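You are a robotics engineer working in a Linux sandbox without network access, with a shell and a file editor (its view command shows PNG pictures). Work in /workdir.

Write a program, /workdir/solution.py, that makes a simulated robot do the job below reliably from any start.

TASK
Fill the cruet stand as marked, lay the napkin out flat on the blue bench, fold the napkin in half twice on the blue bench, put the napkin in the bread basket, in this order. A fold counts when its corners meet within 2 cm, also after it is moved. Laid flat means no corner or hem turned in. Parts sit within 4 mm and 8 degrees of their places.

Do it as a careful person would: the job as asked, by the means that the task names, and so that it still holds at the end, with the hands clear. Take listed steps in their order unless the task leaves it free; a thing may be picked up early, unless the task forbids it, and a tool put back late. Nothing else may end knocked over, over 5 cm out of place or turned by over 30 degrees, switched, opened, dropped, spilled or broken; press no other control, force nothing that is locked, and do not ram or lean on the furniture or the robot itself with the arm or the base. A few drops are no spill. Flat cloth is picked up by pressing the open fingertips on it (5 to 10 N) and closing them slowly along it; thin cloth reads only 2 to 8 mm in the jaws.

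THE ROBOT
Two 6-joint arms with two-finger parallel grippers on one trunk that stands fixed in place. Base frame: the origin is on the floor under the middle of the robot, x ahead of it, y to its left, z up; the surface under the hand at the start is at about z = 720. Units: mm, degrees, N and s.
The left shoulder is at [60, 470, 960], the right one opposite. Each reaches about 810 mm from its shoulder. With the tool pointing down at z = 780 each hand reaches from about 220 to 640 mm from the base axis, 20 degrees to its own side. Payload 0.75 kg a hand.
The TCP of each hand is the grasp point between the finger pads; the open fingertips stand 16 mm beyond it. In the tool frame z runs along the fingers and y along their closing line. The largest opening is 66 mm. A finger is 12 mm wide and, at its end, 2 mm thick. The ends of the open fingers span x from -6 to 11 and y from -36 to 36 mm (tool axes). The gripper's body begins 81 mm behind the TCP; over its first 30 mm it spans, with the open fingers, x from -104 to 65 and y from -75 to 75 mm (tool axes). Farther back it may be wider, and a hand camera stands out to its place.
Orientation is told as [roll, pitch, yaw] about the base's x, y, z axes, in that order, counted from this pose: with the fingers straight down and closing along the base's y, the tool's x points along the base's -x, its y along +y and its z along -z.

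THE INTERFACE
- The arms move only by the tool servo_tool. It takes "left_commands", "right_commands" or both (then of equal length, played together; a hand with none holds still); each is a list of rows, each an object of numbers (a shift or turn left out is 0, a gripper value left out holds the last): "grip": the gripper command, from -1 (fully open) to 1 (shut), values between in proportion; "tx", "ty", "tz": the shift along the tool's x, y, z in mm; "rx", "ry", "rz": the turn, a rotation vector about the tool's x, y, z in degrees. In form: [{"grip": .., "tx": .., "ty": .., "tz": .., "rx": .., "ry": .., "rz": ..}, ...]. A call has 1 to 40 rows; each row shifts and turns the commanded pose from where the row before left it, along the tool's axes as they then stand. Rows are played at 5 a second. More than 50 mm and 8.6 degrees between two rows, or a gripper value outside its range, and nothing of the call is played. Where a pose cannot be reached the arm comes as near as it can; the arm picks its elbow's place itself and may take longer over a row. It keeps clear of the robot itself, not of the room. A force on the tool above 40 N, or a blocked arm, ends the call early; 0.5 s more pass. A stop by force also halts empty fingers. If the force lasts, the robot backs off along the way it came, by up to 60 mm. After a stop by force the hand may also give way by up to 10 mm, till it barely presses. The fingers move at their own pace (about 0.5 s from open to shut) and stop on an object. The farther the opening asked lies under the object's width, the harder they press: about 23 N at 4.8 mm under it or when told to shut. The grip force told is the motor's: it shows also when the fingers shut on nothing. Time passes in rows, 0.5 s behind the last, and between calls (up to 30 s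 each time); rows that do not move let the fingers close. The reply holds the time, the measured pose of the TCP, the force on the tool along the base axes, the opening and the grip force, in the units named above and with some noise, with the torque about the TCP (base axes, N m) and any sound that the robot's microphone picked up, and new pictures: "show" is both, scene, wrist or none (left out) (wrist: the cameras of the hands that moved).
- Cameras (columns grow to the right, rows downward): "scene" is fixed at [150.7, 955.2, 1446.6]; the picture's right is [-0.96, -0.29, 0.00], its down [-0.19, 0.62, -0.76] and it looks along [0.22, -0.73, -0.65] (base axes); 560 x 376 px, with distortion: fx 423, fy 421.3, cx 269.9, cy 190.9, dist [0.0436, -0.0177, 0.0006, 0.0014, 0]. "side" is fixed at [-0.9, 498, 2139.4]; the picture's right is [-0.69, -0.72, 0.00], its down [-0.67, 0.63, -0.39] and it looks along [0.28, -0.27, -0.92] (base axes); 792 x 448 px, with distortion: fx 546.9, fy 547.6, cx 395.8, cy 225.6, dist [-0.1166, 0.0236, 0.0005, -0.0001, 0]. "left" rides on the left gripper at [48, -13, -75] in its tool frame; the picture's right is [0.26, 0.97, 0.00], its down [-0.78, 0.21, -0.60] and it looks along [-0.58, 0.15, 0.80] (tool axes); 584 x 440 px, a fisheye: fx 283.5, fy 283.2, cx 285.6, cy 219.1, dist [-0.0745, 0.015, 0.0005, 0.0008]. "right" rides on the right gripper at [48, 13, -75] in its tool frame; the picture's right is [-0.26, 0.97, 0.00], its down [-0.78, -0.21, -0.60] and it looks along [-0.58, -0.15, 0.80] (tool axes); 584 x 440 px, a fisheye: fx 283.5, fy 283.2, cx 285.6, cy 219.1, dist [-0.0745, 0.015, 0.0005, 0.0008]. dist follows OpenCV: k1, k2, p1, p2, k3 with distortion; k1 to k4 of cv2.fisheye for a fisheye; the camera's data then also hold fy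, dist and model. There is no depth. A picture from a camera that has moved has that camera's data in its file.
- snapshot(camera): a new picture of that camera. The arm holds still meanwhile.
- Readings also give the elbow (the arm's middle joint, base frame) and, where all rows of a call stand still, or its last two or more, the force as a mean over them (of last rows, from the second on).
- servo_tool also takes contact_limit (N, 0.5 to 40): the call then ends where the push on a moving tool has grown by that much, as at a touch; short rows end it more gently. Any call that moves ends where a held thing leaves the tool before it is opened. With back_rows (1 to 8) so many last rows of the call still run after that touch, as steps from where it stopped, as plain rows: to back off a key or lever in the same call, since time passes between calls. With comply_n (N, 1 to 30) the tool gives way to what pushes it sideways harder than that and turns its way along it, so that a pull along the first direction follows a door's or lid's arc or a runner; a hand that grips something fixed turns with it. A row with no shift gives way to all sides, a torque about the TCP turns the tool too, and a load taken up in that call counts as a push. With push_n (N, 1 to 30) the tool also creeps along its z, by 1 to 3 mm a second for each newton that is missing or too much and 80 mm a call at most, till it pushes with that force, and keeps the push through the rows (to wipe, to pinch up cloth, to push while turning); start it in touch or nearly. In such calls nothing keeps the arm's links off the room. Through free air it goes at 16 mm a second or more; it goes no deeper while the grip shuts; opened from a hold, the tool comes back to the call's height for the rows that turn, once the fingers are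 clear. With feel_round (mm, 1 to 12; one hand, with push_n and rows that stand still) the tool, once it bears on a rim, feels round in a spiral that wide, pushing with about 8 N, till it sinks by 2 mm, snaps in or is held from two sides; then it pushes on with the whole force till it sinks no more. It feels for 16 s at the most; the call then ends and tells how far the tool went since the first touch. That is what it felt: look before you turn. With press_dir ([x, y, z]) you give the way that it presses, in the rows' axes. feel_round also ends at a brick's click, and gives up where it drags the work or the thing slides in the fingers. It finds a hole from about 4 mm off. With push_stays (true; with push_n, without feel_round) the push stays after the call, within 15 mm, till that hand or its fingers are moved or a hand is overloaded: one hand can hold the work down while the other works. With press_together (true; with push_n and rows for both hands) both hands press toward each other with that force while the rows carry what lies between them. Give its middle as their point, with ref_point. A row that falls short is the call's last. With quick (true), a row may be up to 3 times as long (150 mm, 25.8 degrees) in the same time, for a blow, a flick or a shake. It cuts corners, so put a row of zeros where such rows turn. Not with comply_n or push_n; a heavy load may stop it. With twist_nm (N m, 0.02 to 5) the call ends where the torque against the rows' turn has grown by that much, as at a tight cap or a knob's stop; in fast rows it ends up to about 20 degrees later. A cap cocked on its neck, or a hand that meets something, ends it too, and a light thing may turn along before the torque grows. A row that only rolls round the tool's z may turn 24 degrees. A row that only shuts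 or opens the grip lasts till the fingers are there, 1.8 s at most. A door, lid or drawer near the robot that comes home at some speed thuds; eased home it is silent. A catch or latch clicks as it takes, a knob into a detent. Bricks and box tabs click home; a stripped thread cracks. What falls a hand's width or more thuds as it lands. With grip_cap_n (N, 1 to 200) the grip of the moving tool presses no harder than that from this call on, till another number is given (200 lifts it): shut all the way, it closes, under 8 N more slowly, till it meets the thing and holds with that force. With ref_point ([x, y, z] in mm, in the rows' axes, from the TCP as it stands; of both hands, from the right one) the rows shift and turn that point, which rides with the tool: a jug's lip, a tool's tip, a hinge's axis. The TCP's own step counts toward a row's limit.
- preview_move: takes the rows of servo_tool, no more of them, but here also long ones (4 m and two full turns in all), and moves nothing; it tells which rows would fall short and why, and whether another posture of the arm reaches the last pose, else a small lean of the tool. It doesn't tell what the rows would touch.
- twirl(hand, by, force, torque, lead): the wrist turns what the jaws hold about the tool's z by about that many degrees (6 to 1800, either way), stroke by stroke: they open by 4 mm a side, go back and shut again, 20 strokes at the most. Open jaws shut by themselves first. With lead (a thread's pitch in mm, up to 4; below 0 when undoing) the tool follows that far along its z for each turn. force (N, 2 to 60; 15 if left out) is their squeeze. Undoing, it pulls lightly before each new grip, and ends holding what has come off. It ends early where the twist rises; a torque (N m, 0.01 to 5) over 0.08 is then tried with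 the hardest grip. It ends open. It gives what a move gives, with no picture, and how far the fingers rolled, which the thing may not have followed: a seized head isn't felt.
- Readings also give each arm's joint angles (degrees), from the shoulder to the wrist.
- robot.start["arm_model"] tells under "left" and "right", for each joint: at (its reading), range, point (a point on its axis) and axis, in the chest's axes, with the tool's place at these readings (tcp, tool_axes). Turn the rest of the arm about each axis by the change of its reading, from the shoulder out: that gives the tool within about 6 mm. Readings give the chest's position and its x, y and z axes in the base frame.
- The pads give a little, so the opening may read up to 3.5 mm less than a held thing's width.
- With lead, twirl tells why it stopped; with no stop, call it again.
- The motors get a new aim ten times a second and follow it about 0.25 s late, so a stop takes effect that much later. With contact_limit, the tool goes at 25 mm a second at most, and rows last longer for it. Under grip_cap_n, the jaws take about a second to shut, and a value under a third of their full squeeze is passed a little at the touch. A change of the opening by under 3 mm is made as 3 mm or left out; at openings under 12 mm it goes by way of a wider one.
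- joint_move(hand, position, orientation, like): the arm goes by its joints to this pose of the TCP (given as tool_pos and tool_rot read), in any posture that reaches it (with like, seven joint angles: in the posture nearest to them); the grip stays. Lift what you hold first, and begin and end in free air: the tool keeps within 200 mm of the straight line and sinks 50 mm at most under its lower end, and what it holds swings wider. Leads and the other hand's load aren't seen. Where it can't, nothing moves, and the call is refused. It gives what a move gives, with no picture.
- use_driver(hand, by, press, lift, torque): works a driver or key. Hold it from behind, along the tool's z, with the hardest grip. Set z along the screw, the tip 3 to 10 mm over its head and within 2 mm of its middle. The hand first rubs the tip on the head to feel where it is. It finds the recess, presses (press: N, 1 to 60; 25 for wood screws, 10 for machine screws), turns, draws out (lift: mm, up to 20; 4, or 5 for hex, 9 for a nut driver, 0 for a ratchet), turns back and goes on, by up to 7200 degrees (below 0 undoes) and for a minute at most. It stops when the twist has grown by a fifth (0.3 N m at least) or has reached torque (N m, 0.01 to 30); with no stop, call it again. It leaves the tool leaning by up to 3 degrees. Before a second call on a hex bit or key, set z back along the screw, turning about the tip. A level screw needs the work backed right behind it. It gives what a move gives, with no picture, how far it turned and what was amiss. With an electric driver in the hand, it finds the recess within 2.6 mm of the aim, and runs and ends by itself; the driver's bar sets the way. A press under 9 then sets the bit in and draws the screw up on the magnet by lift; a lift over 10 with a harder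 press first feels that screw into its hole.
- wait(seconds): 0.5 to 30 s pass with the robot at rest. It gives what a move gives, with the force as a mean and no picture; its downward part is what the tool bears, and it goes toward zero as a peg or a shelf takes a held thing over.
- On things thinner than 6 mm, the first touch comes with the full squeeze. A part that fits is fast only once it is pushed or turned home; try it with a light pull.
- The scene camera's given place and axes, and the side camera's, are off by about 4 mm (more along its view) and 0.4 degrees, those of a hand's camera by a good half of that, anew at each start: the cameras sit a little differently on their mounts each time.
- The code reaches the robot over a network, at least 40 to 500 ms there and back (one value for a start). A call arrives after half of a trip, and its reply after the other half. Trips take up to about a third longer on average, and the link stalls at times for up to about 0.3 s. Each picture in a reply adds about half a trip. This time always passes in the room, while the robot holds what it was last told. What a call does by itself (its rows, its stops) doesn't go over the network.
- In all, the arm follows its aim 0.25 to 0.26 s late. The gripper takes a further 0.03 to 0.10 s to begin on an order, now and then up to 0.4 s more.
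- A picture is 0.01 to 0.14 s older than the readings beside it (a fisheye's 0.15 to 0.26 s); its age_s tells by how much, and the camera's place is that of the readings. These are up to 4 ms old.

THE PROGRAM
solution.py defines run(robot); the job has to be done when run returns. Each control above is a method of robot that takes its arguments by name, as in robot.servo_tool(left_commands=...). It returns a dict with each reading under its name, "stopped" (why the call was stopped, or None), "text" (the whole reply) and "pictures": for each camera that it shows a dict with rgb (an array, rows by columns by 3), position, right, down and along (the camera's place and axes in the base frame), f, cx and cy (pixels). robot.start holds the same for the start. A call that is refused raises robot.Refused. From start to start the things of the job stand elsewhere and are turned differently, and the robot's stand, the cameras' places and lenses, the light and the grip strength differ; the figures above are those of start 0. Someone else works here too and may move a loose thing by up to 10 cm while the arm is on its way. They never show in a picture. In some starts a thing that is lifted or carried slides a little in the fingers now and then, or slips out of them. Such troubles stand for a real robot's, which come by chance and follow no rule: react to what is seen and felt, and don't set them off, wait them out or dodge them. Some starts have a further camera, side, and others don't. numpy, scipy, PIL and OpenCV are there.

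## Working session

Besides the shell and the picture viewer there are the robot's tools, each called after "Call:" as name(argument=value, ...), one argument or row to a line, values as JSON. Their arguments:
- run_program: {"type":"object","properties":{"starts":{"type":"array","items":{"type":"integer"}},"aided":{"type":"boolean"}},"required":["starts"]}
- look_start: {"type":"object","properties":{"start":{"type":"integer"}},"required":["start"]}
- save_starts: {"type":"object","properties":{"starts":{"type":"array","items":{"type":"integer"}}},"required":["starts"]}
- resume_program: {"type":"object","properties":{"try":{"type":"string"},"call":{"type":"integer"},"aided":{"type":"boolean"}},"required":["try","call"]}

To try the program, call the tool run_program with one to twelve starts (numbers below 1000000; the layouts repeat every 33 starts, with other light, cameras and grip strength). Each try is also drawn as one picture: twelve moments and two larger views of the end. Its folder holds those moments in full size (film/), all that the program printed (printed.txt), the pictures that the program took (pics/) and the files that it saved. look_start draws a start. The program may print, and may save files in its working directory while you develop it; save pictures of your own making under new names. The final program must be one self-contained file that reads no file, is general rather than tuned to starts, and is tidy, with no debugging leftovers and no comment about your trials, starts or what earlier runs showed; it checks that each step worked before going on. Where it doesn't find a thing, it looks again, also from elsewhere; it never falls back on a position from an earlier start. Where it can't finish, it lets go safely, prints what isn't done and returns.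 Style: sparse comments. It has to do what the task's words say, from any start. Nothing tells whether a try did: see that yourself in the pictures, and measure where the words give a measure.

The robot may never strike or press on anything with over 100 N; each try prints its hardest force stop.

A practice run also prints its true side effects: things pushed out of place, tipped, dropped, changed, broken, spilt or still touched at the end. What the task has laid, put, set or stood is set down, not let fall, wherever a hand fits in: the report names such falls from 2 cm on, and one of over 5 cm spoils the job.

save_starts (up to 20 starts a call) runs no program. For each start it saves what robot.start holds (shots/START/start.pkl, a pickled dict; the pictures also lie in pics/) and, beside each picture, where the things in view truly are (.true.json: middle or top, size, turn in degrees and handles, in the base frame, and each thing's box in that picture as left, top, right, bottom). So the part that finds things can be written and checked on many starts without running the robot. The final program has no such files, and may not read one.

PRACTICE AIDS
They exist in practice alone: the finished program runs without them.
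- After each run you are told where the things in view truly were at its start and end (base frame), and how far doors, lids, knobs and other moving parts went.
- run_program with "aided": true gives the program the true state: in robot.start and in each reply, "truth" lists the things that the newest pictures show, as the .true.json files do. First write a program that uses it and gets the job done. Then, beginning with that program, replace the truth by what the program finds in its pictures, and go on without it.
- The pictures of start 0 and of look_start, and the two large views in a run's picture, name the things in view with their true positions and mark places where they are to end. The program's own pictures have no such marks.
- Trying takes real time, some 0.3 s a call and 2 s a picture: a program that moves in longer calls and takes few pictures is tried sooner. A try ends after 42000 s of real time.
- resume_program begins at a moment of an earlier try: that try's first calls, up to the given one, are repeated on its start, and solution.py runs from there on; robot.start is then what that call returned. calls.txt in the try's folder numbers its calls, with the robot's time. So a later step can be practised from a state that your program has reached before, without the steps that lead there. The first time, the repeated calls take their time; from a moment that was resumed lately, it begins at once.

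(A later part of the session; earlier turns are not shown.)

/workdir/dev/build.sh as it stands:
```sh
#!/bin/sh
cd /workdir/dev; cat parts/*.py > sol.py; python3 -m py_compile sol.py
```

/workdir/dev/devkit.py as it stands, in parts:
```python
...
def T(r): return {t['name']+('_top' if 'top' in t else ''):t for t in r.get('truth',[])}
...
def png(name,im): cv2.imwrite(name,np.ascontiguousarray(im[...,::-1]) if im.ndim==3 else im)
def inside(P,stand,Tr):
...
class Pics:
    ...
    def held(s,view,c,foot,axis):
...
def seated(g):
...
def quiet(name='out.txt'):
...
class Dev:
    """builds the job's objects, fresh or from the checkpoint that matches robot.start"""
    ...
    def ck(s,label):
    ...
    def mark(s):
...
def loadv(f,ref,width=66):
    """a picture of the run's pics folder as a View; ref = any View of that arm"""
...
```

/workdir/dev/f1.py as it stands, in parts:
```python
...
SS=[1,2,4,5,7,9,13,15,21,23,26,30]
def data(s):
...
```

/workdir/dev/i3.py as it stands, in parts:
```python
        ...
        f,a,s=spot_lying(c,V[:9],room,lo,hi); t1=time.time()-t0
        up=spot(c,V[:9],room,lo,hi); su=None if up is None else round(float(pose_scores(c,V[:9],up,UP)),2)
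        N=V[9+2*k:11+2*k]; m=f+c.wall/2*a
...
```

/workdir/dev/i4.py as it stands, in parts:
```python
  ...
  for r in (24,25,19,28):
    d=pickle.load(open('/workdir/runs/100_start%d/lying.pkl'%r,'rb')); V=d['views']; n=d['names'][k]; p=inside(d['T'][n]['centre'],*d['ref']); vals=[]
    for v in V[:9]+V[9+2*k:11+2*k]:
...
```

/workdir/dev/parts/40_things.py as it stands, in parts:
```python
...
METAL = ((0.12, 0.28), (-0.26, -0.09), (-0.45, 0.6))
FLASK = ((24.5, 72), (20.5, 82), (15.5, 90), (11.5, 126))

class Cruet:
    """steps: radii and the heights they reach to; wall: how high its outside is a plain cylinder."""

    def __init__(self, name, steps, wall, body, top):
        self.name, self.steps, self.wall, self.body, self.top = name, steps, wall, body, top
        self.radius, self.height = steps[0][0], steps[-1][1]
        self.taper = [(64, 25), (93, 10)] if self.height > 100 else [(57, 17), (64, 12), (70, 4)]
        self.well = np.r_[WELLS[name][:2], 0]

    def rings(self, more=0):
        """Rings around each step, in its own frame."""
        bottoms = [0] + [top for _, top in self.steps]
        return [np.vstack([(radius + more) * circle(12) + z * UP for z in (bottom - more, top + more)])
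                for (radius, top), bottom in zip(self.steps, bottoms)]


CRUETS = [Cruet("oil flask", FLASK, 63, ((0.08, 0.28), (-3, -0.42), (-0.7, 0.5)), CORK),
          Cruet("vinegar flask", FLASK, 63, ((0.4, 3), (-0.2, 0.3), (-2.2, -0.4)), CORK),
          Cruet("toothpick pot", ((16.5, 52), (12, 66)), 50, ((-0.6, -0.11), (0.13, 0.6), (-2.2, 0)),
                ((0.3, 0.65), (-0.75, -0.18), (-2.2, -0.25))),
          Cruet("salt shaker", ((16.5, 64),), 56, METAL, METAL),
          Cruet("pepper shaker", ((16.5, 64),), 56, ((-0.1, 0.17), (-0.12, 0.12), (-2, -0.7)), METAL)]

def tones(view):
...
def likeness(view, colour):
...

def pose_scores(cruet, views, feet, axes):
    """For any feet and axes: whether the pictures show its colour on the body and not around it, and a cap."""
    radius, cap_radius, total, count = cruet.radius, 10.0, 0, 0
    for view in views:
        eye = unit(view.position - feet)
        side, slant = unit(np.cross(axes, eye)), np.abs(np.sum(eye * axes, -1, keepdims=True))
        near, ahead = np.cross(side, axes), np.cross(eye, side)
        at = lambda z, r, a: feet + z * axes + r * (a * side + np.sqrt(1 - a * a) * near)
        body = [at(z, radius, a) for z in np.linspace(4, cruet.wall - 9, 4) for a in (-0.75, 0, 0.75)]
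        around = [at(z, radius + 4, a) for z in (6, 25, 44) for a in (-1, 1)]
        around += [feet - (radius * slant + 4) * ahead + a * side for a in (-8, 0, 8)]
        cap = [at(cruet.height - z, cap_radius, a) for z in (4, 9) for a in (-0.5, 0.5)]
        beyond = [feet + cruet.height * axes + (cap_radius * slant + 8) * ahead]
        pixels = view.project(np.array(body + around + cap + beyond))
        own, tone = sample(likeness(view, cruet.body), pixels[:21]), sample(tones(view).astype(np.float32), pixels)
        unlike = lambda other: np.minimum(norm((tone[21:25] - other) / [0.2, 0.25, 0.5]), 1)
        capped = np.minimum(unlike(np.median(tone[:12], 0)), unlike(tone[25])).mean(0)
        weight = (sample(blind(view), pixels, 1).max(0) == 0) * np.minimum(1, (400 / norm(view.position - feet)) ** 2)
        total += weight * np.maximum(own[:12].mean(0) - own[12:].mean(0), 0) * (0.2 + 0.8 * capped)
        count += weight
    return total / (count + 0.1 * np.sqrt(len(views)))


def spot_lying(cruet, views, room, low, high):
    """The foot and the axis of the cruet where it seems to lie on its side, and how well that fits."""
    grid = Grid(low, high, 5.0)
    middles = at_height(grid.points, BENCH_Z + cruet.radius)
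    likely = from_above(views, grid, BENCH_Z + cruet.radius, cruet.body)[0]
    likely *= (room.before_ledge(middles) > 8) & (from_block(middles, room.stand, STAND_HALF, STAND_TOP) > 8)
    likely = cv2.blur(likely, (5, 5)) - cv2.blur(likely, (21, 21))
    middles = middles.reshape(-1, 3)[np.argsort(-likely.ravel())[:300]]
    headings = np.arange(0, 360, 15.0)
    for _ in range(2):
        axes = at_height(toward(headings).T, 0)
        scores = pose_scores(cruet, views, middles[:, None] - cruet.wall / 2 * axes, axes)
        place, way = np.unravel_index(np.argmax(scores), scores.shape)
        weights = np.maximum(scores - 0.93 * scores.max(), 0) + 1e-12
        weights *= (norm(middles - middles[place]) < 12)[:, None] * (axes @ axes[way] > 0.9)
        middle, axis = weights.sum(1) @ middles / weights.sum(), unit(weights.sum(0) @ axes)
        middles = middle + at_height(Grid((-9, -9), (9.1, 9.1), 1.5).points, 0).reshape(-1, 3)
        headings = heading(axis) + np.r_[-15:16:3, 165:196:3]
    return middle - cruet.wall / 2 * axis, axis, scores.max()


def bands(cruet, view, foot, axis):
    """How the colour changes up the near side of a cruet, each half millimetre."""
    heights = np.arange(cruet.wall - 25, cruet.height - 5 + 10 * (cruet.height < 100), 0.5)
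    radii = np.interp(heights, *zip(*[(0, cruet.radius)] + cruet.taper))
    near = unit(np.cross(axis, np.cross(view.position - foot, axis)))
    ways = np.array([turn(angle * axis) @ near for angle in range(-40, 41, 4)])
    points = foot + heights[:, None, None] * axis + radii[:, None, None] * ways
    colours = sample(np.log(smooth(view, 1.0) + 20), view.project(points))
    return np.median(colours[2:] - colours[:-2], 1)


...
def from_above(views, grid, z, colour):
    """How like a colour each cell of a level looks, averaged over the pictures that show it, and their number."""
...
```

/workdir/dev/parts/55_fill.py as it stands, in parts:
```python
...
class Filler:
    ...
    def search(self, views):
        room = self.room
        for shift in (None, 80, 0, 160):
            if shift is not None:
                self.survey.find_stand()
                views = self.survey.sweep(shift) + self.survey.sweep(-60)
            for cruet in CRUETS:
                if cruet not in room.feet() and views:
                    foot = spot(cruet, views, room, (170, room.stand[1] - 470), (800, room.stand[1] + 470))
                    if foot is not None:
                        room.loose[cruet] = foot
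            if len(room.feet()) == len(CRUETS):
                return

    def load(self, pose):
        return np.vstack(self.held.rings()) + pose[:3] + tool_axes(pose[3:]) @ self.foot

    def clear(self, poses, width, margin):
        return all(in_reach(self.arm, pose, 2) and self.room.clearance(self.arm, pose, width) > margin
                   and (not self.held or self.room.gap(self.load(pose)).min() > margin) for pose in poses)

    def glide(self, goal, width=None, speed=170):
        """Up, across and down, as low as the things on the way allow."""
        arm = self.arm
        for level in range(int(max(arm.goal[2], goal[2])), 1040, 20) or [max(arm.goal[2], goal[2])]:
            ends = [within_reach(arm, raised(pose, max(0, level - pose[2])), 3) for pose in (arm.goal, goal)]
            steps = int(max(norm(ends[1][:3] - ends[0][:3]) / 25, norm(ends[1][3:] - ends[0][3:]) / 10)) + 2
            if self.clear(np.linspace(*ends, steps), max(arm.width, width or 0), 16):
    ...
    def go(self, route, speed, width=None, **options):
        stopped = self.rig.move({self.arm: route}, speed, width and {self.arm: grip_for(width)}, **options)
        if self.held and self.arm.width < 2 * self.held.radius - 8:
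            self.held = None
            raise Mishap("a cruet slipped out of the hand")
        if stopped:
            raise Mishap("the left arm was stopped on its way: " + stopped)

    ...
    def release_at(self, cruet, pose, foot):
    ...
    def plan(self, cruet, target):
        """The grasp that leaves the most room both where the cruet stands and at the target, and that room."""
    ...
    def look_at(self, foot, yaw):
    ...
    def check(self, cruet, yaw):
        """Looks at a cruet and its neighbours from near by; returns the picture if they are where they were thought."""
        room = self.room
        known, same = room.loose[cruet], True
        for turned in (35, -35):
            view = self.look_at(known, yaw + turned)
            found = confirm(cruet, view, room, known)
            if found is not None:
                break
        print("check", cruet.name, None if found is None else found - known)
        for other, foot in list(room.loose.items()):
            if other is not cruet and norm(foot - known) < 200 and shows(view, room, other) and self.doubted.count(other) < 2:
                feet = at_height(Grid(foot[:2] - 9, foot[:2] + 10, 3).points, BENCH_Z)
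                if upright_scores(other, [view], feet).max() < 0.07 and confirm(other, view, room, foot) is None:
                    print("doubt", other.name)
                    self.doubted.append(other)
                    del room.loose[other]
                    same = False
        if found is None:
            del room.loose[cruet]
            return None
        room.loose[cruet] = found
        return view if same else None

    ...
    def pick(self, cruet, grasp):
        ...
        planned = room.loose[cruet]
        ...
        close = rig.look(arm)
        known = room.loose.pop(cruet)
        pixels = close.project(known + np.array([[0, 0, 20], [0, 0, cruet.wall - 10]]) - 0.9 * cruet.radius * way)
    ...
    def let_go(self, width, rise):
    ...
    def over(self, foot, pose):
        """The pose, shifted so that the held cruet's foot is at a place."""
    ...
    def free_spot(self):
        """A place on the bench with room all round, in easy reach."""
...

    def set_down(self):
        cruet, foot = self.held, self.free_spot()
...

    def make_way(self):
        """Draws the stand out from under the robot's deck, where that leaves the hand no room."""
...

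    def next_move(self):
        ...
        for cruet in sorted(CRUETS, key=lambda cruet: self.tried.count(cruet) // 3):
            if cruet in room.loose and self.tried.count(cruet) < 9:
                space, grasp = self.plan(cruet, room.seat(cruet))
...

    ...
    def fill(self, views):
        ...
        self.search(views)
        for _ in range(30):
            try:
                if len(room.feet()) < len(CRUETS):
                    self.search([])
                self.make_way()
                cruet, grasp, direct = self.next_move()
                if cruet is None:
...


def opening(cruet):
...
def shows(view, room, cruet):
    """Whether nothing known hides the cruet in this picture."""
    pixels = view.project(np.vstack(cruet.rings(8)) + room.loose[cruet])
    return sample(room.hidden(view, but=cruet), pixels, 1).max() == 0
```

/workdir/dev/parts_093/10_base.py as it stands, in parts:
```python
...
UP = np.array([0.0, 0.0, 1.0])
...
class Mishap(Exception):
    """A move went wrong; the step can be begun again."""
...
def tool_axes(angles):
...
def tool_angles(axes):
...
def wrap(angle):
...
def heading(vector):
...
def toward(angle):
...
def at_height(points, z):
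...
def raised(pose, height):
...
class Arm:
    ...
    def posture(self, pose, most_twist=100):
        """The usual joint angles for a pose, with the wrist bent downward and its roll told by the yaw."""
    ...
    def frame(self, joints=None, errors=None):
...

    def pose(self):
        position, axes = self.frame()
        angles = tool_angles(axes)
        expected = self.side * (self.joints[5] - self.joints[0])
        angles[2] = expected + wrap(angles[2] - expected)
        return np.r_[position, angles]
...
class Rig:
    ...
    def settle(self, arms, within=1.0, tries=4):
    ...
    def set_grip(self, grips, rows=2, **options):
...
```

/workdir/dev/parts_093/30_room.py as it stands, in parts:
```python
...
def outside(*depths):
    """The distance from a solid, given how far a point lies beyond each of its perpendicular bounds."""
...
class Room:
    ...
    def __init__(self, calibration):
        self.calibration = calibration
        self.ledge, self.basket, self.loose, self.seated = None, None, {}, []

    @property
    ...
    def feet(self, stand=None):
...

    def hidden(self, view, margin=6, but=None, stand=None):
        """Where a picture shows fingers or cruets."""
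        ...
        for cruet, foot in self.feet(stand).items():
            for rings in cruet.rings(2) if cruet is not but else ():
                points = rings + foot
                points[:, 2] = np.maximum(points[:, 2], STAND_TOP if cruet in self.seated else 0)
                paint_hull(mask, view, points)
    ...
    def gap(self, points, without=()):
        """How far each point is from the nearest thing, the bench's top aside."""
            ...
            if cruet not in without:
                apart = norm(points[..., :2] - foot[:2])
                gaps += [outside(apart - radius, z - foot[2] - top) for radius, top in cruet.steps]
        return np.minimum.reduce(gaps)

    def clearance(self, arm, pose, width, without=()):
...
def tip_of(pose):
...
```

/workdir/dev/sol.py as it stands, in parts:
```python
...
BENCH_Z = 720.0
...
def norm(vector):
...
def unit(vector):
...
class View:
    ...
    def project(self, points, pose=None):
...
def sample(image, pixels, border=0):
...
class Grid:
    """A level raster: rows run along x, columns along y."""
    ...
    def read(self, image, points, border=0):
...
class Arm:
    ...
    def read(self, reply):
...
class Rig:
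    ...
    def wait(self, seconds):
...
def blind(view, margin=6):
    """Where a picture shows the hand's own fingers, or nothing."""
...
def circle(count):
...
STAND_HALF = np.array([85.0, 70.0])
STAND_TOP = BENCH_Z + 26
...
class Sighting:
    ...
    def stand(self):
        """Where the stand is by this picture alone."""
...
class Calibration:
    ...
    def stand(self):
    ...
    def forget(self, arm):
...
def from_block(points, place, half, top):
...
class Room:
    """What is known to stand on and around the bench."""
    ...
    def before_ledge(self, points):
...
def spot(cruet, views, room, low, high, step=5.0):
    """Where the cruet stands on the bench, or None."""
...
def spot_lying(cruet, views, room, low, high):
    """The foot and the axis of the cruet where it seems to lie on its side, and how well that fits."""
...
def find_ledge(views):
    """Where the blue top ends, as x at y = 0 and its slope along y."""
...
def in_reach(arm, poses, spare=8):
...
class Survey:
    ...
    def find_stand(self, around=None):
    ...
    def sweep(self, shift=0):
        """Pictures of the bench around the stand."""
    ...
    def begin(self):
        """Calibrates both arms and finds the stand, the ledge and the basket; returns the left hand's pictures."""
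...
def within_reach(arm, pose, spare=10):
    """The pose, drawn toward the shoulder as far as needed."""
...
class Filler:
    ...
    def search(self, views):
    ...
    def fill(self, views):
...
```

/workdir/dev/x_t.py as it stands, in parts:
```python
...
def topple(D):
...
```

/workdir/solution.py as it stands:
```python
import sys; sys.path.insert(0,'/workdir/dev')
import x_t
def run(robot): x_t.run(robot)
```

```bash
cd /workdir/dev && python3 - <<'E'
p='parts/40_things.py'; s=open(p).read()
s=s.replace('''    """steps: radii and the heights they reach to; wall: how high its outside is a plain cylinder."""

    def __init__(self, name, steps, wall, body, top):
        self.name, self.steps, self.wall, self.body, self.top = name, steps, wall, body, top
''','''    """steps: radii and the heights they reach to; wall: how high its outside is a plain cylinder.

    body and top are its colours; lit is the body's colour where that faces upward.
    """

    def __init__(self, name, steps, wall, body, top, lit=None):
        self.name, self.steps, self.wall, self.body, self.top, self.lit = name, steps, wall, body, top, lit or body
''')
s=s.replace('''                ((0.3, 0.65), (-0.75, -0.18), (-2.2, -0.25))),
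          Cruet("salt shaker", ((16.5, 64),), 56, METAL, METAL),
          Cruet("pepper shaker", ((16.5, 64),), 56, ((-0.1, 0.17), (-0.12, 0.12), (-2, -0.7)), METAL)]''',
'''                ((0.3, 0.65), (-0.75, -0.18), (-2.2, -0.25)), ((-0.6, -0.04), (0.1, 0.6), (-2.2, 0.3))),
          Cruet("salt shaker", ((16.5, 64),), 56, METAL, METAL, GREY + ((0.05, 1),)),
          Cruet("pepper shaker", ((16.5, 64),), 56, ((-0.1, 0.17), (-0.12, 0.12), (-2, -0.7)), METAL, GREY + ((-2, -0.3),))]''')
s=s.replace('''FLASK = ((24.5''','''GREY = ((0.11, 0.37), (-0.36, -0.08))
FLASK = ((24.5''')
s=s.replace('''    def rings(self, more=0):''','''    def radii(self, heights):
        return np.interp(heights, *zip(*[(0, self.radius)] + self.taper))

    def rings(self, more=0):''')
s=s.replace("radii = np.interp(heights, *zip(*[(0, cruet.radius)] + cruet.taper))","radii = cruet.radii(heights)")
a=s.index('def pose_scores'); b=s.index('def spot_lying')
s=s[:a]+'''def pose_scores(cruet, colour, views, feet, axes):
    """For any feet and axes: whether the pictures show the colour on the body and not around it, and a cap."""
    heights = np.linspace(4, cruet.height - 18, 5)
    levels, total, count = list(zip(heights, cruet.radii(heights))), 0, 0
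    for view in views:
        eye = unit(view.position - feet)
        side, slant = unit(np.cross(axes, eye)), np.abs(np.sum(eye * axes, -1, keepdims=True))
        near, ahead = np.cross(side, axes), np.cross(eye, side)
        at = lambda z, radius, a: feet + z * axes + radius * (a * side + np.sqrt(1 - a * a) * near)
        body = [at(z, radius, a) for z, radius in levels for a in (-0.75, 0, 0.75)]
        around = [at(z, radius + 4, a) for z, radius in levels[::2] for a in (-1, 1)]
        around += [feet - (cruet.radius * slant + 4) * ahead + a * side for a in (-8, 0, 8)]
        cap = [at(cruet.height - z, 10, a) for z in (4, 9) for a in (-0.5, 0.5)]
        pixels = view.project(np.array(body + around + cap + [feet + cruet.height * axes + (10 * slant + 8) * ahead]))
        own, tone = sample(likeness(view, colour), pixels[:24]), sample(tones(view).astype(np.float32), pixels)
        unlike = lambda other: np.minimum(norm((tone[24:28] - other) / [0.2, 0.25, 0.5]), 1)
        capped = np.minimum(unlike(np.median(tone[:15], 0)), unlike(tone[28])).mean(0)
        weight = (sample(blind(view), pixels, 1).max(0) == 0) * np.minimum(1, (400 / norm(view.position - feet)) ** 2)
        total += weight * np.maximum(own[:15].mean(0) - own[15:].mean(0), 0) * (0.2 + 0.8 * capped)
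        count += weight
    return total / (count + 0.1 * np.sqrt(len(views)))


'''+s[b:]
s=s.replace("from_above(views, grid, BENCH_Z + cruet.radius, cruet.body)[0]","from_above(views, grid, BENCH_Z + cruet.radius, cruet.lit)[0]")
s=s.replace("""    likely *= (room.before_ledge(middles) > 8) & (from_block(middles, room.stand, STAND_HALF, STAND_TOP) > 8)
    likely = cv2.blur(likely, (5, 5)) - cv2.blur(likely, (21, 21))
""","""    likely = (cv2.blur(likely, (5, 5)) - cv2.blur(likely, (21, 21))) * (
        (room.before_ledge(middles) > 8) & (middles[..., 0] > room.front + 10)
        & (from_block(middles, room.stand, STAND_HALF, STAND_TOP) > 8))
""")
s=s.replace("scores = pose_scores(cruet, views, middles","scores = pose_scores(cruet, cruet.lit, views, middles")
open(p,'w').write(s)
E
sh build.sh; sed -i 's/pose_scores(c,V\[:9\],up,UP)/pose_scores(c,c.body,V[:9],up,UP)/' i3.py; python3 i3.py; sed -n 1,25p f3.py
```

```text
24 oil  90 far [-2. -0.] -101 0.7 up None near [-0. -0.] -100 0.57 1.5s
24 vine 90 far [-4. -1.] -111 0.47 up None near [ 0. -1.] -111 0.47 1.2s
24 toot 0 far [12. -1.] 175 0.39 up 0.41 near [ 4. -6.] -165 0.34 1.3s
24 salt 90 far [ 2. -1.] -24 0.87 up 0.04 near [ 1. -1.] -26 0.82 1.3s
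24 pepp 90 far [ 2. -0.] -32 0.75 up 0.07 near [3. 1.] -30 0.78 1.3s
25 oil  90 far [-0.  1.] -90 0.67 up None near [0. 0.] -89 0.76 1.5s
25 vine 90 far [-2. -2.] 108 0.67 up None near [-0. -2.] 107 0.81 1.3s
25 toot 90 far [-1. -2.] -79 0.55 up None near [-1.  1.] -82 0.68 1.3s
25 salt 90 far [ 2. -2.] 130 0.65 up 0.19 near [ 2. -2.] 130 0.68 1.2s
25 pepp 90 far [2. 2.] -158 0.81 up None near [1. 2.] -159 0.86 1.3s
19 oil  90 far [-1. -0.] -99 0.84 up None near [0. 1.] -98 0.91 1.4s
19 vine 90 far [-5.  0.] 13 0.78 up 0.44 near [-1.  0.] 13 0.86 1.3s
19 toot 90 far [1. 1.] 121 0.5 up 0.26 near [1. 2.] 121 0.52 1.2s
19 salt 90 far [1. 2.] -117 0.71 up 0.06 near [2. 1.] -118 0.74 1.2s
19 pepp 90 far [ 2. -3.] 60 0.62 up None near [ 2. -2.] 61 0.71 1.3s
28 oil  90 far [-0.  0.] -103 0.85 up None near [-0. -0.] -102 0.9 1.4s
28 vine 90 far [ 0. -1.] 120 0.71 up None near [ 1. -2.] 120 0.82 1.3s
28 toot 90 far [-2.  5.] 122 0.64 up None near [ 0. -1.] 118 0.66 1.3s
28 salt 90 far [ 1. -0.] -46 0.82 up 0.1 near [1. 0.] -41 0.86 1.2s
28 pepp 90 far [1. 3.] -7 0.8 up 0.25 near [-1.  1.] -7 0.92 1.3s
from f1 import *
import time
for s in SS:
    d=data(s); C=d['C']; Tr=d['T']; V=d['V']; out=[]; t0=time.time()
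    for c in CRUETS:
        p,sc=spot(c,V,(190,C.stand[1]-400),(790,C.stand[1]+400)); q,ax,sh=fit_cruet(c,[v for v in V if norm(v.position-p)<520],p)
        t=inside(Tr[c.name]['centre'],C.stand,Tr) if c.name in Tr else p*np.nan
        out.append('%s %.2f %3.0f|%4.1f %4.1f %.2f'%(c.name[:3],sc,norm((p-t)[:2]),*(q-t)[:2],sh))
    t1=time.time()
    b=inside(Tr['bread basket']['centre'],C.stand,Tr); l=find_ledge(V[-4:]+d['W']); k,sc=find_basket(d['W'],np.array([380,C.stand[1]-600]))
    print(s,' ; '.join(out),'| ledge',round(l[0]+l[1]*b[1]-b[0]-85),round(np.degrees(l[1]),1),round(C.stand[2]-Tr['cruet stand']['yaw'],1),'basket',None if k is None else (k-[*b[:2],0]).round(),round(sc,2),'t %.1f %.1f'%(t1-t0,time.time()-t1))
```

```bash
cd /workdir/dev && cat f1.py | head -20; cat > i5.py <<'E'
from f1 import *
for s in SS:
    d=data(s); C=d['C']; Tr=d['T']; V=d['V']; out=[]; room=Room(C); room.ledge=find_ledge(V[-4:]+d['W']); V=V[:1]+V[-6:]
    for c in CRUETS:
        lo,hi=(170, room.stand[1] - 470), (800, room.stand[1] + 470)
        f,a,sl=spot_lying(c,V,room,lo,hi); up=spot(c,V,room,lo,hi)
        out.append('%s %.2f/%.2f'%(c.name[:3],-1 if up is None else pose_scores(c,c.body,V,up,UP),sl))
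    print(s,len(d['V']),*out)
E
python3 i5.py
```

```text
from devkit import *
from common import sheet
SS=[1,2,4,5,7,9,13,15,21,23,26,30]
def data(s):
    d=pickle.load(open('/workdir/runs/053_start%d/log.pkl'%s,'rb'))
    for v in d['V']+d['W']: v.update()
    return d
if __name__=='__main__':
  ims=[]
  for s in SS:
    d=data(s); C=d['C']; Tr=d['T']
    print(s,[p.round(1).tolist() for p in C.places],Tr['cruet stand']['centre'][:2],Tr['cruet stand']['yaw'],''.join(('L' if x.view.arm.side>0 else 'R')+str(k) for x,k in C.sightings),'mis',np.round([norm(x.misfit(x.view.arm.errors,C.places[k])) for x,k in C.sightings]).astype(int))
    row=[]
    for n in WELLS:
        if n not in Tr: row.append(np.zeros((64,192,3),np.uint8)); continue
        p=inside(Tr[n]['centre'],C.stand,Tr); c=[]
        for v in d['V']:
            px=v.project(p); 
            if 32<px[0]<552 and 32<px[1]<408 and blind(v)[int(px[1]),int(px[0])]==0: c.append((norm(p-v.position),v.rgb[int(px[1])-32:int(px[1])+32,int(px[0])-32:int(px[0])+32]))
        c.sort(key=lambda e:e[0]); print(len(c),end=' '); c=[e[1] for e in c[:3]]+[np.zeros((64,64,3),np.uint8)]*3
1 12 oil 0.78/0.49 vin 0.58/0.37 too 0.53/0.46 sal 0.54/0.54 pep 0.37/0.23
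2 12 oil 0.73/0.44 vin 0.53/0.35 too 0.33/0.32 sal 0.35/0.43 pep 0.55/0.24
4 12 oil 0.73/0.61 vin 0.46/0.43 too 0.79/0.57 sal 0.32/0.47 pep 0.50/0.20
5 12 oil 0.80/0.59 vin 0.61/0.49 too 0.59/0.48 sal 0.36/0.49 pep 0.67/0.27
7 12 oil 0.71/0.47 vin 0.52/0.43 too 0.43/0.36 sal 0.36/0.47 pep 0.49/0.34
9 12 oil 0.60/0.61 vin 0.65/0.44 too 0.82/0.48 sal 0.40/0.51 pep 0.54/0.22
13 12 oil 0.71/0.43 vin 0.52/0.50 too 0.65/0.50 sal 0.44/0.48 pep 0.32/0.20
15 12 oil 0.77/0.51 vin 0.63/0.62 too 0.73/0.52 sal 0.33/0.34 pep 0.43/0.34
21 12 oil 0.61/0.56 vin 0.63/0.41 too 0.63/0.47 sal 0.42/0.38 pep 0.72/0.22
23 12 oil 0.48/0.52 vin 0.48/0.48 too -1.00/0.46 sal 0.32/0.41 pep 0.22/0.24
26 12 oil 0.22/0.23 vin 0.69/0.44 too 0.45/0.45 sal 0.40/0.44 pep 0.59/0.22
30 12 oil 0.69/0.37 vin 0.58/0.48 too 0.22/0.31 sal 0.35/0.43 pep 0.49/0.23
```

```bash
cd /workdir/dev && python3 - <<'E'
p='parts/10_base.py'; s=open(p).read()
s=s.replace('''    def pose(self):
        position, axes = self.frame()
        angles = tool_angles(axes)
        expected = self.side * (self.joints[5] - self.joints[0])
''','''    def pose(self, joints=None):
        joints = self.joints if joints is None else joints
        position, axes = self.frame(joints)
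        angles = tool_angles(axes)
        expected = self.side * (joints[5] - joints[0])
''')
open(p,'w').write(s)

p='parts/30_room.py'; s=open(p).read()
s=s.replace('''        self.ledge, self.basket, self.loose, self.seated = None, None, {}, []
''','''        self.ledge, self.basket, self.seated = None, None, []
        self.loose, self.lying = {}, {}  # the feet of the cruets on the bench, and the axes of those that lie
''')
s=s.replace('''    def hidden(self''','''    def forget(self, cruet):
        self.lying.pop(cruet, None)
        return self.loose.pop(cruet, None)

    def hidden(self''')
s=s.replace('''            for rings in cruet.rings(2) if cruet is not but else ():
                points = rings + foot
''','''            for points in cruet.rings(foot, self.lying.get(cruet, UP), 2) if cruet is not but else ():
''')
s=s.replace('''                apart = norm(points[..., :2] - foot[:2])
                gaps += [outside(apart - radius, z - foot[2] - top) for radius, top in cruet.steps]
''','''                axis = self.lying.get(cruet, UP)
                along, apart = (points - foot) @ axis, norm(np.cross(points - foot, axis))
                gaps += [outside(apart - radius, np.maximum(along - top, -along)) for radius, top in cruet.steps]
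''')
open(p,'w').write(s)

p='parts/40_things.py'; s=open(p).read()
a=s.index('    def rings(self'); b=s.index('CRUETS = [')
s=s[:a]+'''    def rings(self, foot, axis=UP, more=0):
        """Points on two rings around each step."""
        across = unit(np.cross(axis, [0.6, 0.0, -0.8]))
        ring = circle(12) @ [across, np.cross(axis, across), axis]
        bottoms = [0] + [top for _, top in self.steps]
        return np.array([np.vstack([foot + (radius + more) * ring + z * axis for z in (bottom - more, top + more)])
                         for (radius, top), bottom in zip(self.steps, bottoms)])


'''+s[b:]
open(p,'w').write(s)

p='parts/55_fill.py'; s=open(p).read()
s=s.replace('''        room = self.room
        for shift in (None, 80, 0, 160):
            if shift is not None:
                self.survey.find_stand()
                views = self.survey.sweep(shift) + self.survey.sweep(-60)
            for cruet in CRUETS:
                if cruet not in room.feet() and views:
                    foot = spot(cruet, views, room, (170, room.stand[1] - 470), (800, room.stand[1] + 470))
                    if foot is not None:
                        room.loose[cruet] = foot
            if len(room.feet()) == len(CRUETS):
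                return

    def load(self, pose):
        return np.vstack(self.held.rings()) + pose[:3] + tool_axes(pose[3:]) @ self.foot
''','''        room = self.room
        for shift in (None, 80, 0, 160):
            if shift is not None:
                views = [self.survey.find_stand()] + self.survey.sweep(shift) + self.survey.sweep(-60)
            for cruet in CRUETS:
                if cruet not in room.feet() and views:
                    self.locate(cruet, views, (170, room.stand[1] - 470), (800, room.stand[1] + 470), shift is not None)
            if len(room.feet()) == len(CRUETS):
                return

    def locate(self, cruet, views, low, high, may_lie=True):
        room = self.room
        room.forget(cruet)
        foot, upright = spot(cruet, views, room, low, high), 0
        if foot is not None:
            room.loose[cruet], upright = foot, pose_scores(cruet, cruet.body, views, foot, UP)
        if may_lie:
            foot, axis, score = spot_lying(cruet, views, room, low, high)
            print("locate", cruet.name, len(views), "upright %.2f lying %.2f" % (upright, score), foot, round(heading(axis)))  # dev
            if score > max(0.35, upright):
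                room.loose[cruet], room.lying[cruet] = foot, axis

    def load(self, pose):
        axes = tool_axes(pose[3:])
        return np.vstack(self.held.rings(pose[:3] + axes @ self.foot, axes @ self.axis))
''')
s=s.replace("                    del room.loose[other]\n","                    room.forget(other)\n")
s=s.replace("            del room.loose[cruet]\n","            room.forget(cruet)\n")
s=s.replace("known = room.loose.pop(cruet)","known = room.forget(cruet)")
s=s.replace("            if other is not cruet and norm(foot - known) < 200 and shows(view, room, other) and self.doubted.count(other) < 2:",
"            near = other is not cruet and other not in room.lying and norm(foot - known) < 200\n            if near and shows(view, room, other) and self.doubted.count(other) < 2:")
s=s.replace("view.project(np.vstack(cruet.rings(8)) + room.loose[cruet])","view.project(np.vstack(cruet.rings(room.loose[cruet], more=8)))")
s=s.replace('''            self.held = None
            raise Mishap("a cruet slipped''','''            self.held = None
            for cruet in CRUETS:
                self.room.forget(cruet)
            raise Mishap("a cruet slipped''')
a=s.index('    def set_down(self)'); b=s.index('    def make_way')
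s=s[:a]+'''    def lower(self, pose):
        """Lowers the held cruet till it bears on the bench, and lets go."""
        cruet = self.held
        self.rig.settle([self.arm], 1.5, 2)
        for height in range(24, -17, -5):
            self.go([raised(pose, height)], 30, pressing=True)
            if self.arm.pose()[2] > pose[2] + height + 4.5:
                break
        print("set down at", height)
        self.let_go(opening(cruet), cruet.height - cruet.wall + 30)

    def set_down(self):
        cruet, foot = self.held, self.free_spot()
        pose = self.release_at(cruet, self.over(foot, self.arm.goal), foot)[1]
        self.glide(raised(pose, 30), speed=150)
        self.lower(pose)
        self.room.loose[cruet] = foot

    def swing(self, goal, width=None):
        """Up, across by the joints, and down: the way for a hand that leans far over."""
        arm, best = self.arm, (-99, None)
        for rise in range(0, 241, 40):
            level = min(arm.goal[2], goal[2]) + rise
            ends = [within_reach(arm, raised(pose, max(0, level - pose[2])), 4) for pose in (arm.goal, goal)]
            first, last = (arm.posture(pose)[0] for pose in ends)
            poses = [arm.pose(q) for q in np.linspace(first, last, int(norm(last - first) / 4) + 2)]
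            gaps = [self.room.clearance(arm, pose, 66) for pose in poses[::2]]
            gaps += [tip_of(pose)[2] - BENCH_Z for pose in poses]
            for points in map(self.load, poses if self.held else ()):
                gaps += [self.room.gap(points).min(), points[:, 2].min() - BENCH_Z]
            best = max(best, (min(gaps), poses), key=lambda entry: entry[0])
            if best[0] > 18:
                break
        print("swing", rise, round(best[0]), len(best[1]))  # dev
        self.go(best[1][:1], 120)
        self.go(best[1][1:] + [goal], 200, width)

    def across(self, cruet, foot, axis, lean):
        """The grasps across a lying cruet, leaning toward its cap, with the room they have."""
        middle = at_height(foot + (cruet.wall - 8) * axis, BENCH_Z + max(cruet.radius, 23))
        radial = heading(middle - self.arm.shoulder)
        for sign in (1, -1):
            pose = np.r_[middle, 0, sign * lean, radial + wrap(heading(sign * axis) - radial)]
            poses = [raised(pose, rise) for rise in (0, 25, 55)]
            if in_reach(self.arm, poses, 4):
                yield min(self.room.clearance(self.arm, pose, opening(cruet)) for pose in poses), pose

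    def plan_lift(self, cruet):
        """A grasp and a release that stand a lying cruet up, or else lay it where that can be done."""
        room, place, plans = self.room, self.free_spot(), []
        radial = heading(place - self.arm.shoulder)
        for lean in (45, 40, 35, 20, 0, -20, -35):
            for space, grasp in self.across(cruet, room.loose[cruet], room.lying[cruet], lean):
                if lean > 30:
                    pose = np.r_[place + (cruet.wall - 8) * UP, 0, grasp[4] - 90 * np.sign(grasp[4]), 0]
                    releases = [self.release_at(cruet, pose, place)]
                else:
                    axes = at_height(toward(radial + np.array([100, -100])).T, 0)
                    releases = [entry for axis in axes for entry in self.across(cruet, place - 40 * axis, axis, lean)
                                if np.sign(toward(entry[1][5]) @ axis[:2]) == np.sign(toward(grasp[5]) @ room.lying[cruet][:2])]
                plans += [(min(space, spare, 5) - 3 * (lean < 30), grasp, release, lean > 30) for spare, release in releases]
        return max(plans, key=lambda plan: plan[0], default=(-99,))

    def stand_up(self, cruet):
        rig, arm, room = self.rig, self.arm, self.room
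        self.tried.append(cruet)
        middle = at_height(room.loose[cruet] + cruet.height / 2 * room.lying[cruet], BENCH_Z)
        views = [self.look_at(middle, heading(middle - arm.shoulder) + turned) for turned in (55, -55)]
        self.locate(cruet, views, middle[:2] - 90, middle[:2] + 90)
        if cruet not in room.lying:
            return
        space, *plan = self.plan_lift(cruet)
        print("lift", cruet.name, round(space, 1), plan)  # dev
        if space < -3:
            return
        grasp, release, upright = plan
        self.swing(raised(grasp, 55), opening(cruet))
        self.go([raised(grasp, 25)], 70)
        rig.settle([arm], 1.5, 3)
        self.go([grasp], 40)
        rig.settle([arm], 1.5, 3)
        rig.set_grip({arm: 1}, 5)
        print("width", arm.width, arm.pose() - grasp)  # dev
        position, axes = arm.frame()
        axis, foot = room.lying[cruet], room.forget(cruet)
        if -5 < arm.width - 2 * cruet.radius < 2:
            self.held, self.foot, self.axis = cruet, axes.T @ (foot - position) * [1, 0, 1], axes.T @ axis
            self.go([raised(grasp, 40)], 50)
            self.swing(raised(release, 30))
            self.lower(release)
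            axes = tool_axes(release[3:])
            room.loose[cruet] = at_height(release[:3] + axes @ self.foot, BENCH_Z + cruet.radius * (not upright))
            if not upright:
                room.lying[cruet] = unit(at_height(axes @ self.axis, 0))
        else:
            self.let_go(66, 60)
        self.swing(np.array([420, 400, 960, 0, 0, 0.0]))

'''+s[b:]
s=s.replace("            if cruet in room.loose and self.tried.count(cruet) < 9:","            if cruet in room.loose and cruet not in room.lying and self.tried.count(cruet) < 9:")
s=s.replace('''                self.make_way()
                cruet, grasp''','''                fallen = sorted((c for c in room.lying if self.tried.count(c) < 8), key=self.tried.count)
                if fallen:
                    self.stand_up(fallen[0])
                    continue
                self.make_way()
                cruet, grasp''')
s=s.replace("        for _ in range(30):\n            try:","        for _ in range(40):\n            try:")
open(p,'w').write(s)
E
sh build.sh; grep -n "rings(" parts/*.py devkit.py; cat > i6.py <<'E'
from devkit import *
import time
d=pickle.load(open(glob.glob('/workdir/runs/100_start25/ck_*toppled.pkl')[0],'rb'))
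class G: pass
g=G(); g.arms=d['arms']; g.left,g.right=g.arms; S=G(); S.room=room=d['room']; room.lying={}; room.loose={}
room.calibration.places[-1]=np.array([300,800,-90.]); room.ledge=(715,0)
F=Filler(g,S,None); print(F.free_spot())
for c in (CRUETS[0],CRUETS[3]):
  for x,y in ((260,250),(260,450),(350,300),(450,450),(450,250),(550,350),(620,400),(650,200)):
    out='';t0=time.time()
    for h in range(0,360,20):
        a=np.r_[toward(h),0]; room.loose={c:np.array([x,y,720+c.radius])-a*c.height/2}; room.lying={c:a}
        p=F.plan_lift(c); out+='-' if p[0]<-3 else ('U' if p[3] else 'r') if p[0]>=2 else ('u' if p[3] else '.')
    print(c.name[:3],x,y,out,'%.1f'%((time.time()-t0)/18))
E
python3 i6.py
```

```text
parts/30_room.py:98:            for points in cruet.rings(foot, self.lying.get(cruet, UP), 2) if cruet is not but else ():
parts/40_things.py:29:    def rings(self, foot, axis=UP, more=0):
parts/55_fill.py:39:        return np.vstack(self.held.rings(pose[:3] + axes @ self.foot, axes @ self.axis))
parts/55_fill.py:427:    pixels = view.project(np.vstack(cruet.rings(room.loose[cruet], more=8)))
[440. 300. 720.]
oil 260 250 UUUUUrrrrrrrrrUUUU 0.1
oil 260 450 UUUUUrrrrrrrrrUUUU 0.1
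oil 350 300 UUUUUUrrrrUUUUUUUU 0.1
oil 450 450 UUUUUUUrrrrUUUUUUU 0.2
oil 450 250 UUUUUUUrrUUUUUUUUU 0.2
oil 550 350 rrUUUUUUrrUUUUUrrr 0.1
oil 620 400 rrrrrUUUrrUUUUrrrr 0.1
oil 650 200 rr----UUUUU----rrr 0.0
sal 260 250 UUUUUrrrrrrrrrUUUU 0.1
sal 260 450 UUUUUrrrrrrrrrUUUU 0.1
sal 350 300 UUUUUUrrrrUUUUUUUU 0.1
sal 450 450 UUUUUUUrrrrUUUUUUU 0.1
sal 450 250 UUUUUUUrrrUUUUUUrr 0.2
sal 550 350 rrrUUUUUrrUUUUUrrr 0.1
sal 620 400 rrrrrUUUrrUUUUrrrr 0.1
sal 650 200 r-----UUUUU----rrr 0.0
```

```bash
cd /workdir/dev && cat > x_u.py <<'E'
from devkit import *
import traceback, x_t
def run(robot):
    D=Dev(robot); g,S,F=D.g,D.S,D.F; room=D.room
    lower=F.lower
    def low(pose):
        c=F.held; lower(pose); e=T(robot.snapshot(camera='left')).get(c.name); print('  TRUE',c.name,e and (inside(e['centre'],*D.ref),e['tilt']),pose)
    F.lower=low
    with quiet():
        if D.label=='start': V=S.begin(); D.mark(); F.search(V); x_t.topple(D); g.wait(3); room.loose={}; D.ck('toppled')
        try: F.fill([])
        except Exception: traceback.print_exc(file=sys.stdout)
        print('SEATED',seated(g))
E
sed -i 's/x_t/x_u/g' ../solution.py
```

```text
(no output)
```

Call:
resume_program(
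  try="100_start19",
  call=220,
  aided=true,
)

```text
start 19: the program crashed; ended at 1052 s after 415 calls; force stops 0; side effects: none; picture: runs/101_start19/film.png
truly, at the start (base frame, mm): cruet stand middle [349.0, 347.0, 798.0], turned -80.0 degrees; oil flask middle [497.0, 317.0, 783.0], turned 88.0 degrees; vinegar flask middle [393.0, 496.0, 783.0], turned -89.0 degrees; salt shaker middle [644.0, 333.0, 752.0], turned 19.0 degrees; pepper shaker middle [484.0, 395.0, 752.0], turned 97.0 degrees; toothpick pot middle [613.0, 201.0, 753.0], turned -147.0 degrees; napkin middle [455.0, 41.0, 738.0], its own corners [[403.0, 72.0, 721.0], [436.0, -52.0, 721.0], [521.0, 89.0, 754.0], [468.0, 168.0, 721.0]], 22% lying open; blue bench top [440.0, 60.0, 720.0], turned -90.0 degrees; bread basket top [355.0, -260.0, 726.0], turned -90.0 degrees; bread basket middle [355.0, -260.0, 735.0], turned -90.0 degrees
truly, at the end (base frame, mm): cruet stand middle [348.0, 347.0, 798.0], turned -80.0 degrees; oil flask middle [627.0, 238.0, 745.0], turned 173.0 degrees; vinegar flask middle [384.0, 309.0, 791.0], turned 146.0 degrees; salt shaker middle [302.0, 396.0, 760.0], turned -14.0 degrees; pepper shaker middle [322.0, 285.0, 760.0], turned -146.0 degrees; toothpick pot middle [312.0, 341.0, 761.0], turned -144.0 degrees; napkin middle [455.0, 41.0, 738.0], its own corners [[403.0, 72.0, 721.0], [436.0, -52.0, 721.0], [521.0, 89.0, 754.0], [468.0, 168.0, 721.0]], 22% lying open; blue bench top [440.0, 60.0, 720.0], turned -90.0 degrees; bread basket top [355.0, -260.0, 726.0], turned -90.0 degrees; bread basket middle [355.0, -260.0, 735.0], turned -90.0 degrees
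Traceback (most recent call last):
  File "solution.py", line 3, in run
    def run(robot): x_u.run(robot)
                    ~~~~~~~^^^^^^^
  File "/workdir/dev/x_u.py", line 13, in run
    print('SEATED',seated(g))
                   ~~~~~~^^^
  File "/workdir/dev/devkit.py", line 120, in seated
    Tr=tru(g); t=Tr['cruet stand']; out=[]
                 ~~^^^^^^^^^^^^^^^
KeyError: 'cruet stand'
```

```bash
cd /workdir; grep -v -E "^(slide|aim|   well|off|in |down|hover|held|place)" runs/101_start19/out.txt | sed -e 's/array//g; s/  */ /g' | cut -c1-200 | head -90
```

```text
locate oil flask 9 upright 0.00 lying 0.77 [637.4 300.8 744.5] -100
locate vinegar flask 9 upright 0.40 lying 0.76 [498.9 497.5 744.5] 13
locate toothpick pot 9 upright 0.00 lying 0.49 [448.3 464. 736.5] 119
locate salt shaker 9 upright 0.07 lying 0.70 [492.7 282.9 736.5] -117
locate pepper shaker 9 upright 0.00 lying 0.54 [527.3 349.8 736.5] 60
locate oil flask 2 upright 0.00 lying 0.86 [635.8 300.4 744.5] -98
lift oil flask -99 []
locate vinegar flask 2 upright 0.00 lying 0.87 [503.3 498.3 744.5] 13
lift vinegar flask 2 [([556.8, 510.9, 744.5, 0. , 20. , 13.3]), ([479.2, 435. , 744.5, 0. , 20. , 93.2]), False]
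swing 0 29 26
width 48.7 [-1.2 -0.9 -0.9 0.1 0.5 0.4]
swing 40 46 26
set down at -6
 TRUE vinegar flask (([481.1, 444.2, 745. ]), 90) [479.2 435. 744.5 0. 20. 93.2]
swing 0 53 20
locate toothpick pot 2 upright 0.00 lying 0.54 [423.1 509.9 736.5] -61
lift toothpick pot -7.6 [([443.6, 473.3, 743. , 0. , 35. , -60.7]), ([460., 340., 762., 0., -55., 62.]), True]
locate salt shaker 2 upright 0.00 lying 0.74 [493. 282.1 736.5] -118
lift salt shaker 5 [([ 470.1, 239.9, 743. , 0. , 45. , -118.5]), ([460., 340., 768., 0., -45., -88.]), True]
swing 0 39 21
width 32.8 [-0.1 -0.2 1.4 0.2 -0.4 0.2]
swing 200 35 30
set down at -6
 TRUE salt shaker (([463.8, 329.2, 752. ]), 0) [460. 340. 768. 0. -45. -88.]
swing 80 21 37
locate pepper shaker 2 upright 0.09 lying 0.64 [525.1 350.6 736.5] 58
lift pepper shaker 5 [([550.4, 391.4, 743. , 0. , 40. , 58.2]), ([520. , 240. , 768. , 0. , -50. , 13.4]), True]
swing 0 27 35
width 32.8 [ 1.1 -0.8 -1.4 -0.3 0.2 -0.1]
swing 120 45 38
set down at -6
 TRUE pepper shaker (([528.5, 240. , 752. ]), 0) [520. 240. 768. 0. -50. 13.4]
swing 40 41 37
OFF left 610.3 [589.2 214.5 913.8 0. -14.5 32.7] [ 1.5 -1.1 16.3 -1.3 -0.6 0.1] 21 left joints allow a turn about the tool's z of: [230.0, -110.0]
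OFF left 612.9 [589.2 214.5 913.8 0. -14.5 32.7] [ -1.7 0.6 -17.3 1.6 0.8 -0.2] 21 left joints allow a turn about the tool's z of: [230.0, -110.0]
locate oil flask 2 upright 0.00 lying 0.85 [636.6 300.2 744.5] -99
lift oil flask -99 []
locate vinegar flask 2 upright 0.00 lying 0.81 [485.3 380.7 744.5] 93
lift vinegar flask 2 [([482.4, 435.6, 744.5, 0. , 0. , 93.1]), ([541.9, 334.9, 744.5, 0. , 0. , 82.6]), False]
swing 0 27 45
width 48.7 [ 0.6 0.5 1.3 -0.2 0.1 0.1]
swing 40 21 9
set down at -6
 TRUE vinegar flask (([544.8, 343. , 745. ]), 90) [541.9 334.9 744.5 0. 0. 82.6]
swing 0 42 26
locate toothpick pot 2 upright 0.00 lying 0.58 [448.8 464.8 736.5] 119
lift toothpick pot 5 [([428.7, 501.7, 743. , 0. , 45. , 118.5]), ([540. , 480. , 762. , 0. , -45. , -38.8]), True]
swing 0 41 34
width 32.5 [ 1.1 1. 0. -0.2 -0.2 0.2]
swing 0 22 43
set down at -6
 TRUE toothpick pot (([548.2, 475. , 753. ]), 0) [540. 480. 762. 0. -45. -38.8]
swing 40 43 40
OFF left 742.4 [589.5 214.4 913.8 0. -14.5 32.7] [ 0.3 -1.8 19.2 -1.4 -0.8 0.2] 21 left joints allow a turn about the tool's z of: [230.0, -110.0]
OFF left 745.1 [589.5 214.4 913.8 0. -14.5 32.7] [ -1.8 0.1 -15.1 1.1 0.8 -0.3] 21 left joints allow a turn about the tool's z of: [230.0, -110.0]
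locate oil flask 2 upright 0.00 lying 0.86 [635.8 300.3 744.5] -98
lift oil flask -99 []
locate vinegar flask 2 upright 0.00 lying 0.77 [540.2 279.6 744.5] 84
lift vinegar flask 5 [([545.9, 334.3, 744.5, 0. , -45. , -96. ]), ([460. , 480. , 775. , 0. , 45. , 1.4]), True]
swing 0 27 18
width 48.7 [ 1.9 0.3 -1.4 0.3 -0.1 0. ]
swing 80 26 34
set down at -11
 TRUE vinegar flask (([460.2, 478.2, 783. ]), 0) [460. 480. 775. 0. 45. 1.4]
swing 40 42 21
OFF left 812.0 [589.4 214.4 913.8 0. -14.5 32.7] [ 0.7 -0.6 16.9 -1.3 -0.7 0.1] 21 left joints allow a turn about the tool's z of: [230.0, -110.0]
OFF left 814.5 [589.4 214.4 913.8 0. -14.5 32.7] [ 1.1 -0.6 -10.2 0.3 0. -0. ] 21 left joints allow a turn about the tool's z of: [230.0, -110.0]
OFF left 818.6 [617.7 281.3 913.8 0. -14.5 -77.3] [-1.9 1.3 -8. -0.4 0.7 0.5] 21 left joints allow a turn about the tool's z of: [110.0, -240.0]
locate oil flask 2 upright 0.00 lying 0.85 [635.3 300. 744.5] -98
lift oil flask -99 []
locate oil flask 2 upright 0.00 lying 0.85 [636.1 300.3 744.5] -98
lift oil flask -99 []
locate oil flask 2 upright 0.00 lying 0.84 [635.5 300.6 744.5] -98
lift oil flask -99 []
locate oil flask 2 upright 0.00 lying 0.85 [636.1 300.2 744.5] -98
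lift oil flask -99 []
locate oil flask 2 upright 0.00 lying 0.85 [635.5 300. 744.5] -98
lift oil flask -99 []
plan toothpick pot 9.0 [545. 476. 769. 0. -20. 20.7]
check toothpick pot [ 3.5 -2.7 0. ]
width 32.5 [-1.1 1. -1. -0.1 -0.1 0.1]
plan salt shaker 8.5 [ 460.3 332.5 775. 0. -20. -119. ]
check salt shaker [ 3.4 -3.7 0. ]
width 32.8 [-0.4 -1. -1.9 0.1 -0.1 0. ]
plan pepper shaker 9.0 [525.1 241.2 775. 0. -20. -26.2]
check pepper shaker [ 2.9 -1.6 0. ]
width 33.0 [ 0.3 1. 0. 0.1 -0.1 -0.3]
plan vinegar flask 8.5 [461.4 480. 782. 0. -20. -18.6]
check vinegar flask [-2.3 -2.1 0. ]
width 49.0 [-0.4 0.1 -1.6 -0. 0.1 0.1]
```

```bash
cd /workdir/dev; ls ../runs/101_start19/pics | grep png | head -24 | tr '\n' ' '; cat > i7.py <<'E'
from devkit import *
def both(c,N,f,a):
    out=[]
    for sg in (1,-1):
        m=f+26*a+at_height(Grid((-15,-15),(15.1,15.1),1.5).points,0).reshape(-1,3); ax=at_height(toward(heading(sg*a)+np.arange(-9,10,3.)).T,0)
        out.append(pose_scores(c,c.lit,N,m[:,None]-26*ax,ax).max())
    return '%.2f/%.2f'%tuple(out)
for r in (24,25,19,28):
    d=pickle.load(open('/workdir/runs/100_start%d/lying.pkl'%r,'rb')); V=d['views']; room=d['room']; room.lying={}; row=[]
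    for k,c in enumerate(CRUETS):
        p=inside(d['T'][c.name]['centre'],*d['ref']); N=V[9+2*k:11+2*k]; f,a,s=spot_lying(c,N,room,p[:2]-60,p[:2]+60); row.append('%s %4d '%(c.name[:3],heading(a))+both(c,N,f,a))
    print(r,*row)
    if r==19: ref=V[0]
fs=sorted(glob.glob('/workdir/runs/101_start19/pics/*left.png')); ims=[]
N=[loadv(f,ref) for f in fs[14:16]]; c=CRUETS[2]; f=np.array([448.8,464.8,736.5]); a=np.r_[toward(119),0]; print(both(c,N,f,a))
for v in N:
    x,y=v.project(f+30*a).astype(int); cr=lambda im:cv2.resize(im[y-55:y+55,x-55:x+55],(330,330),interpolation=cv2.INTER_CUBIC); g=lambda m:np.repeat((m*255).astype(np.uint8)[...,None],3,2)
    ims.append(np.hstack([cr(v.rgb),cr(g(likeness(v,c.lit))),cr(g(likeness(v,c.top)))]))
png('o.png',np.vstack(ims))
E
python3 i7.py
```

```text
263_left.png 266_left.png 270_left.png 273_left.png 276_left.png 279_left.png 282_left.png 285_left.png 289_left.png 294_left.png 298_left.png 302_left.png 307_left.png 331_left.png 338_left.png 342_left.png 346_left.png 351_left.png 375_left.png 382_left.png 386_left.png 406_left.png 412_left.png 417_left.png 24 oil  -99 0.57/0.19 vin  -99 0.49/0.09 too -176 0.33/0.25 sal  -26 0.81/0.37 pep  -29 0.78/0.52
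25 oil  -88 0.76/0.07 vin  106 0.85/0.10 too  -82 0.70/0.40 sal  130 0.67/0.47 pep -158 0.87/0.60
19 oil  -98 0.91/0.08 vin   13 0.87/0.24 too  121 0.53/0.34 sal -118 0.76/0.58 pep   60 0.71/0.51
28 oil -102 0.90/0.08 vin  119 0.83/0.09 too  118 0.66/0.45 sal  -41 0.86/0.75 pep   -6 0.92/0.47
0.52/0.54
```

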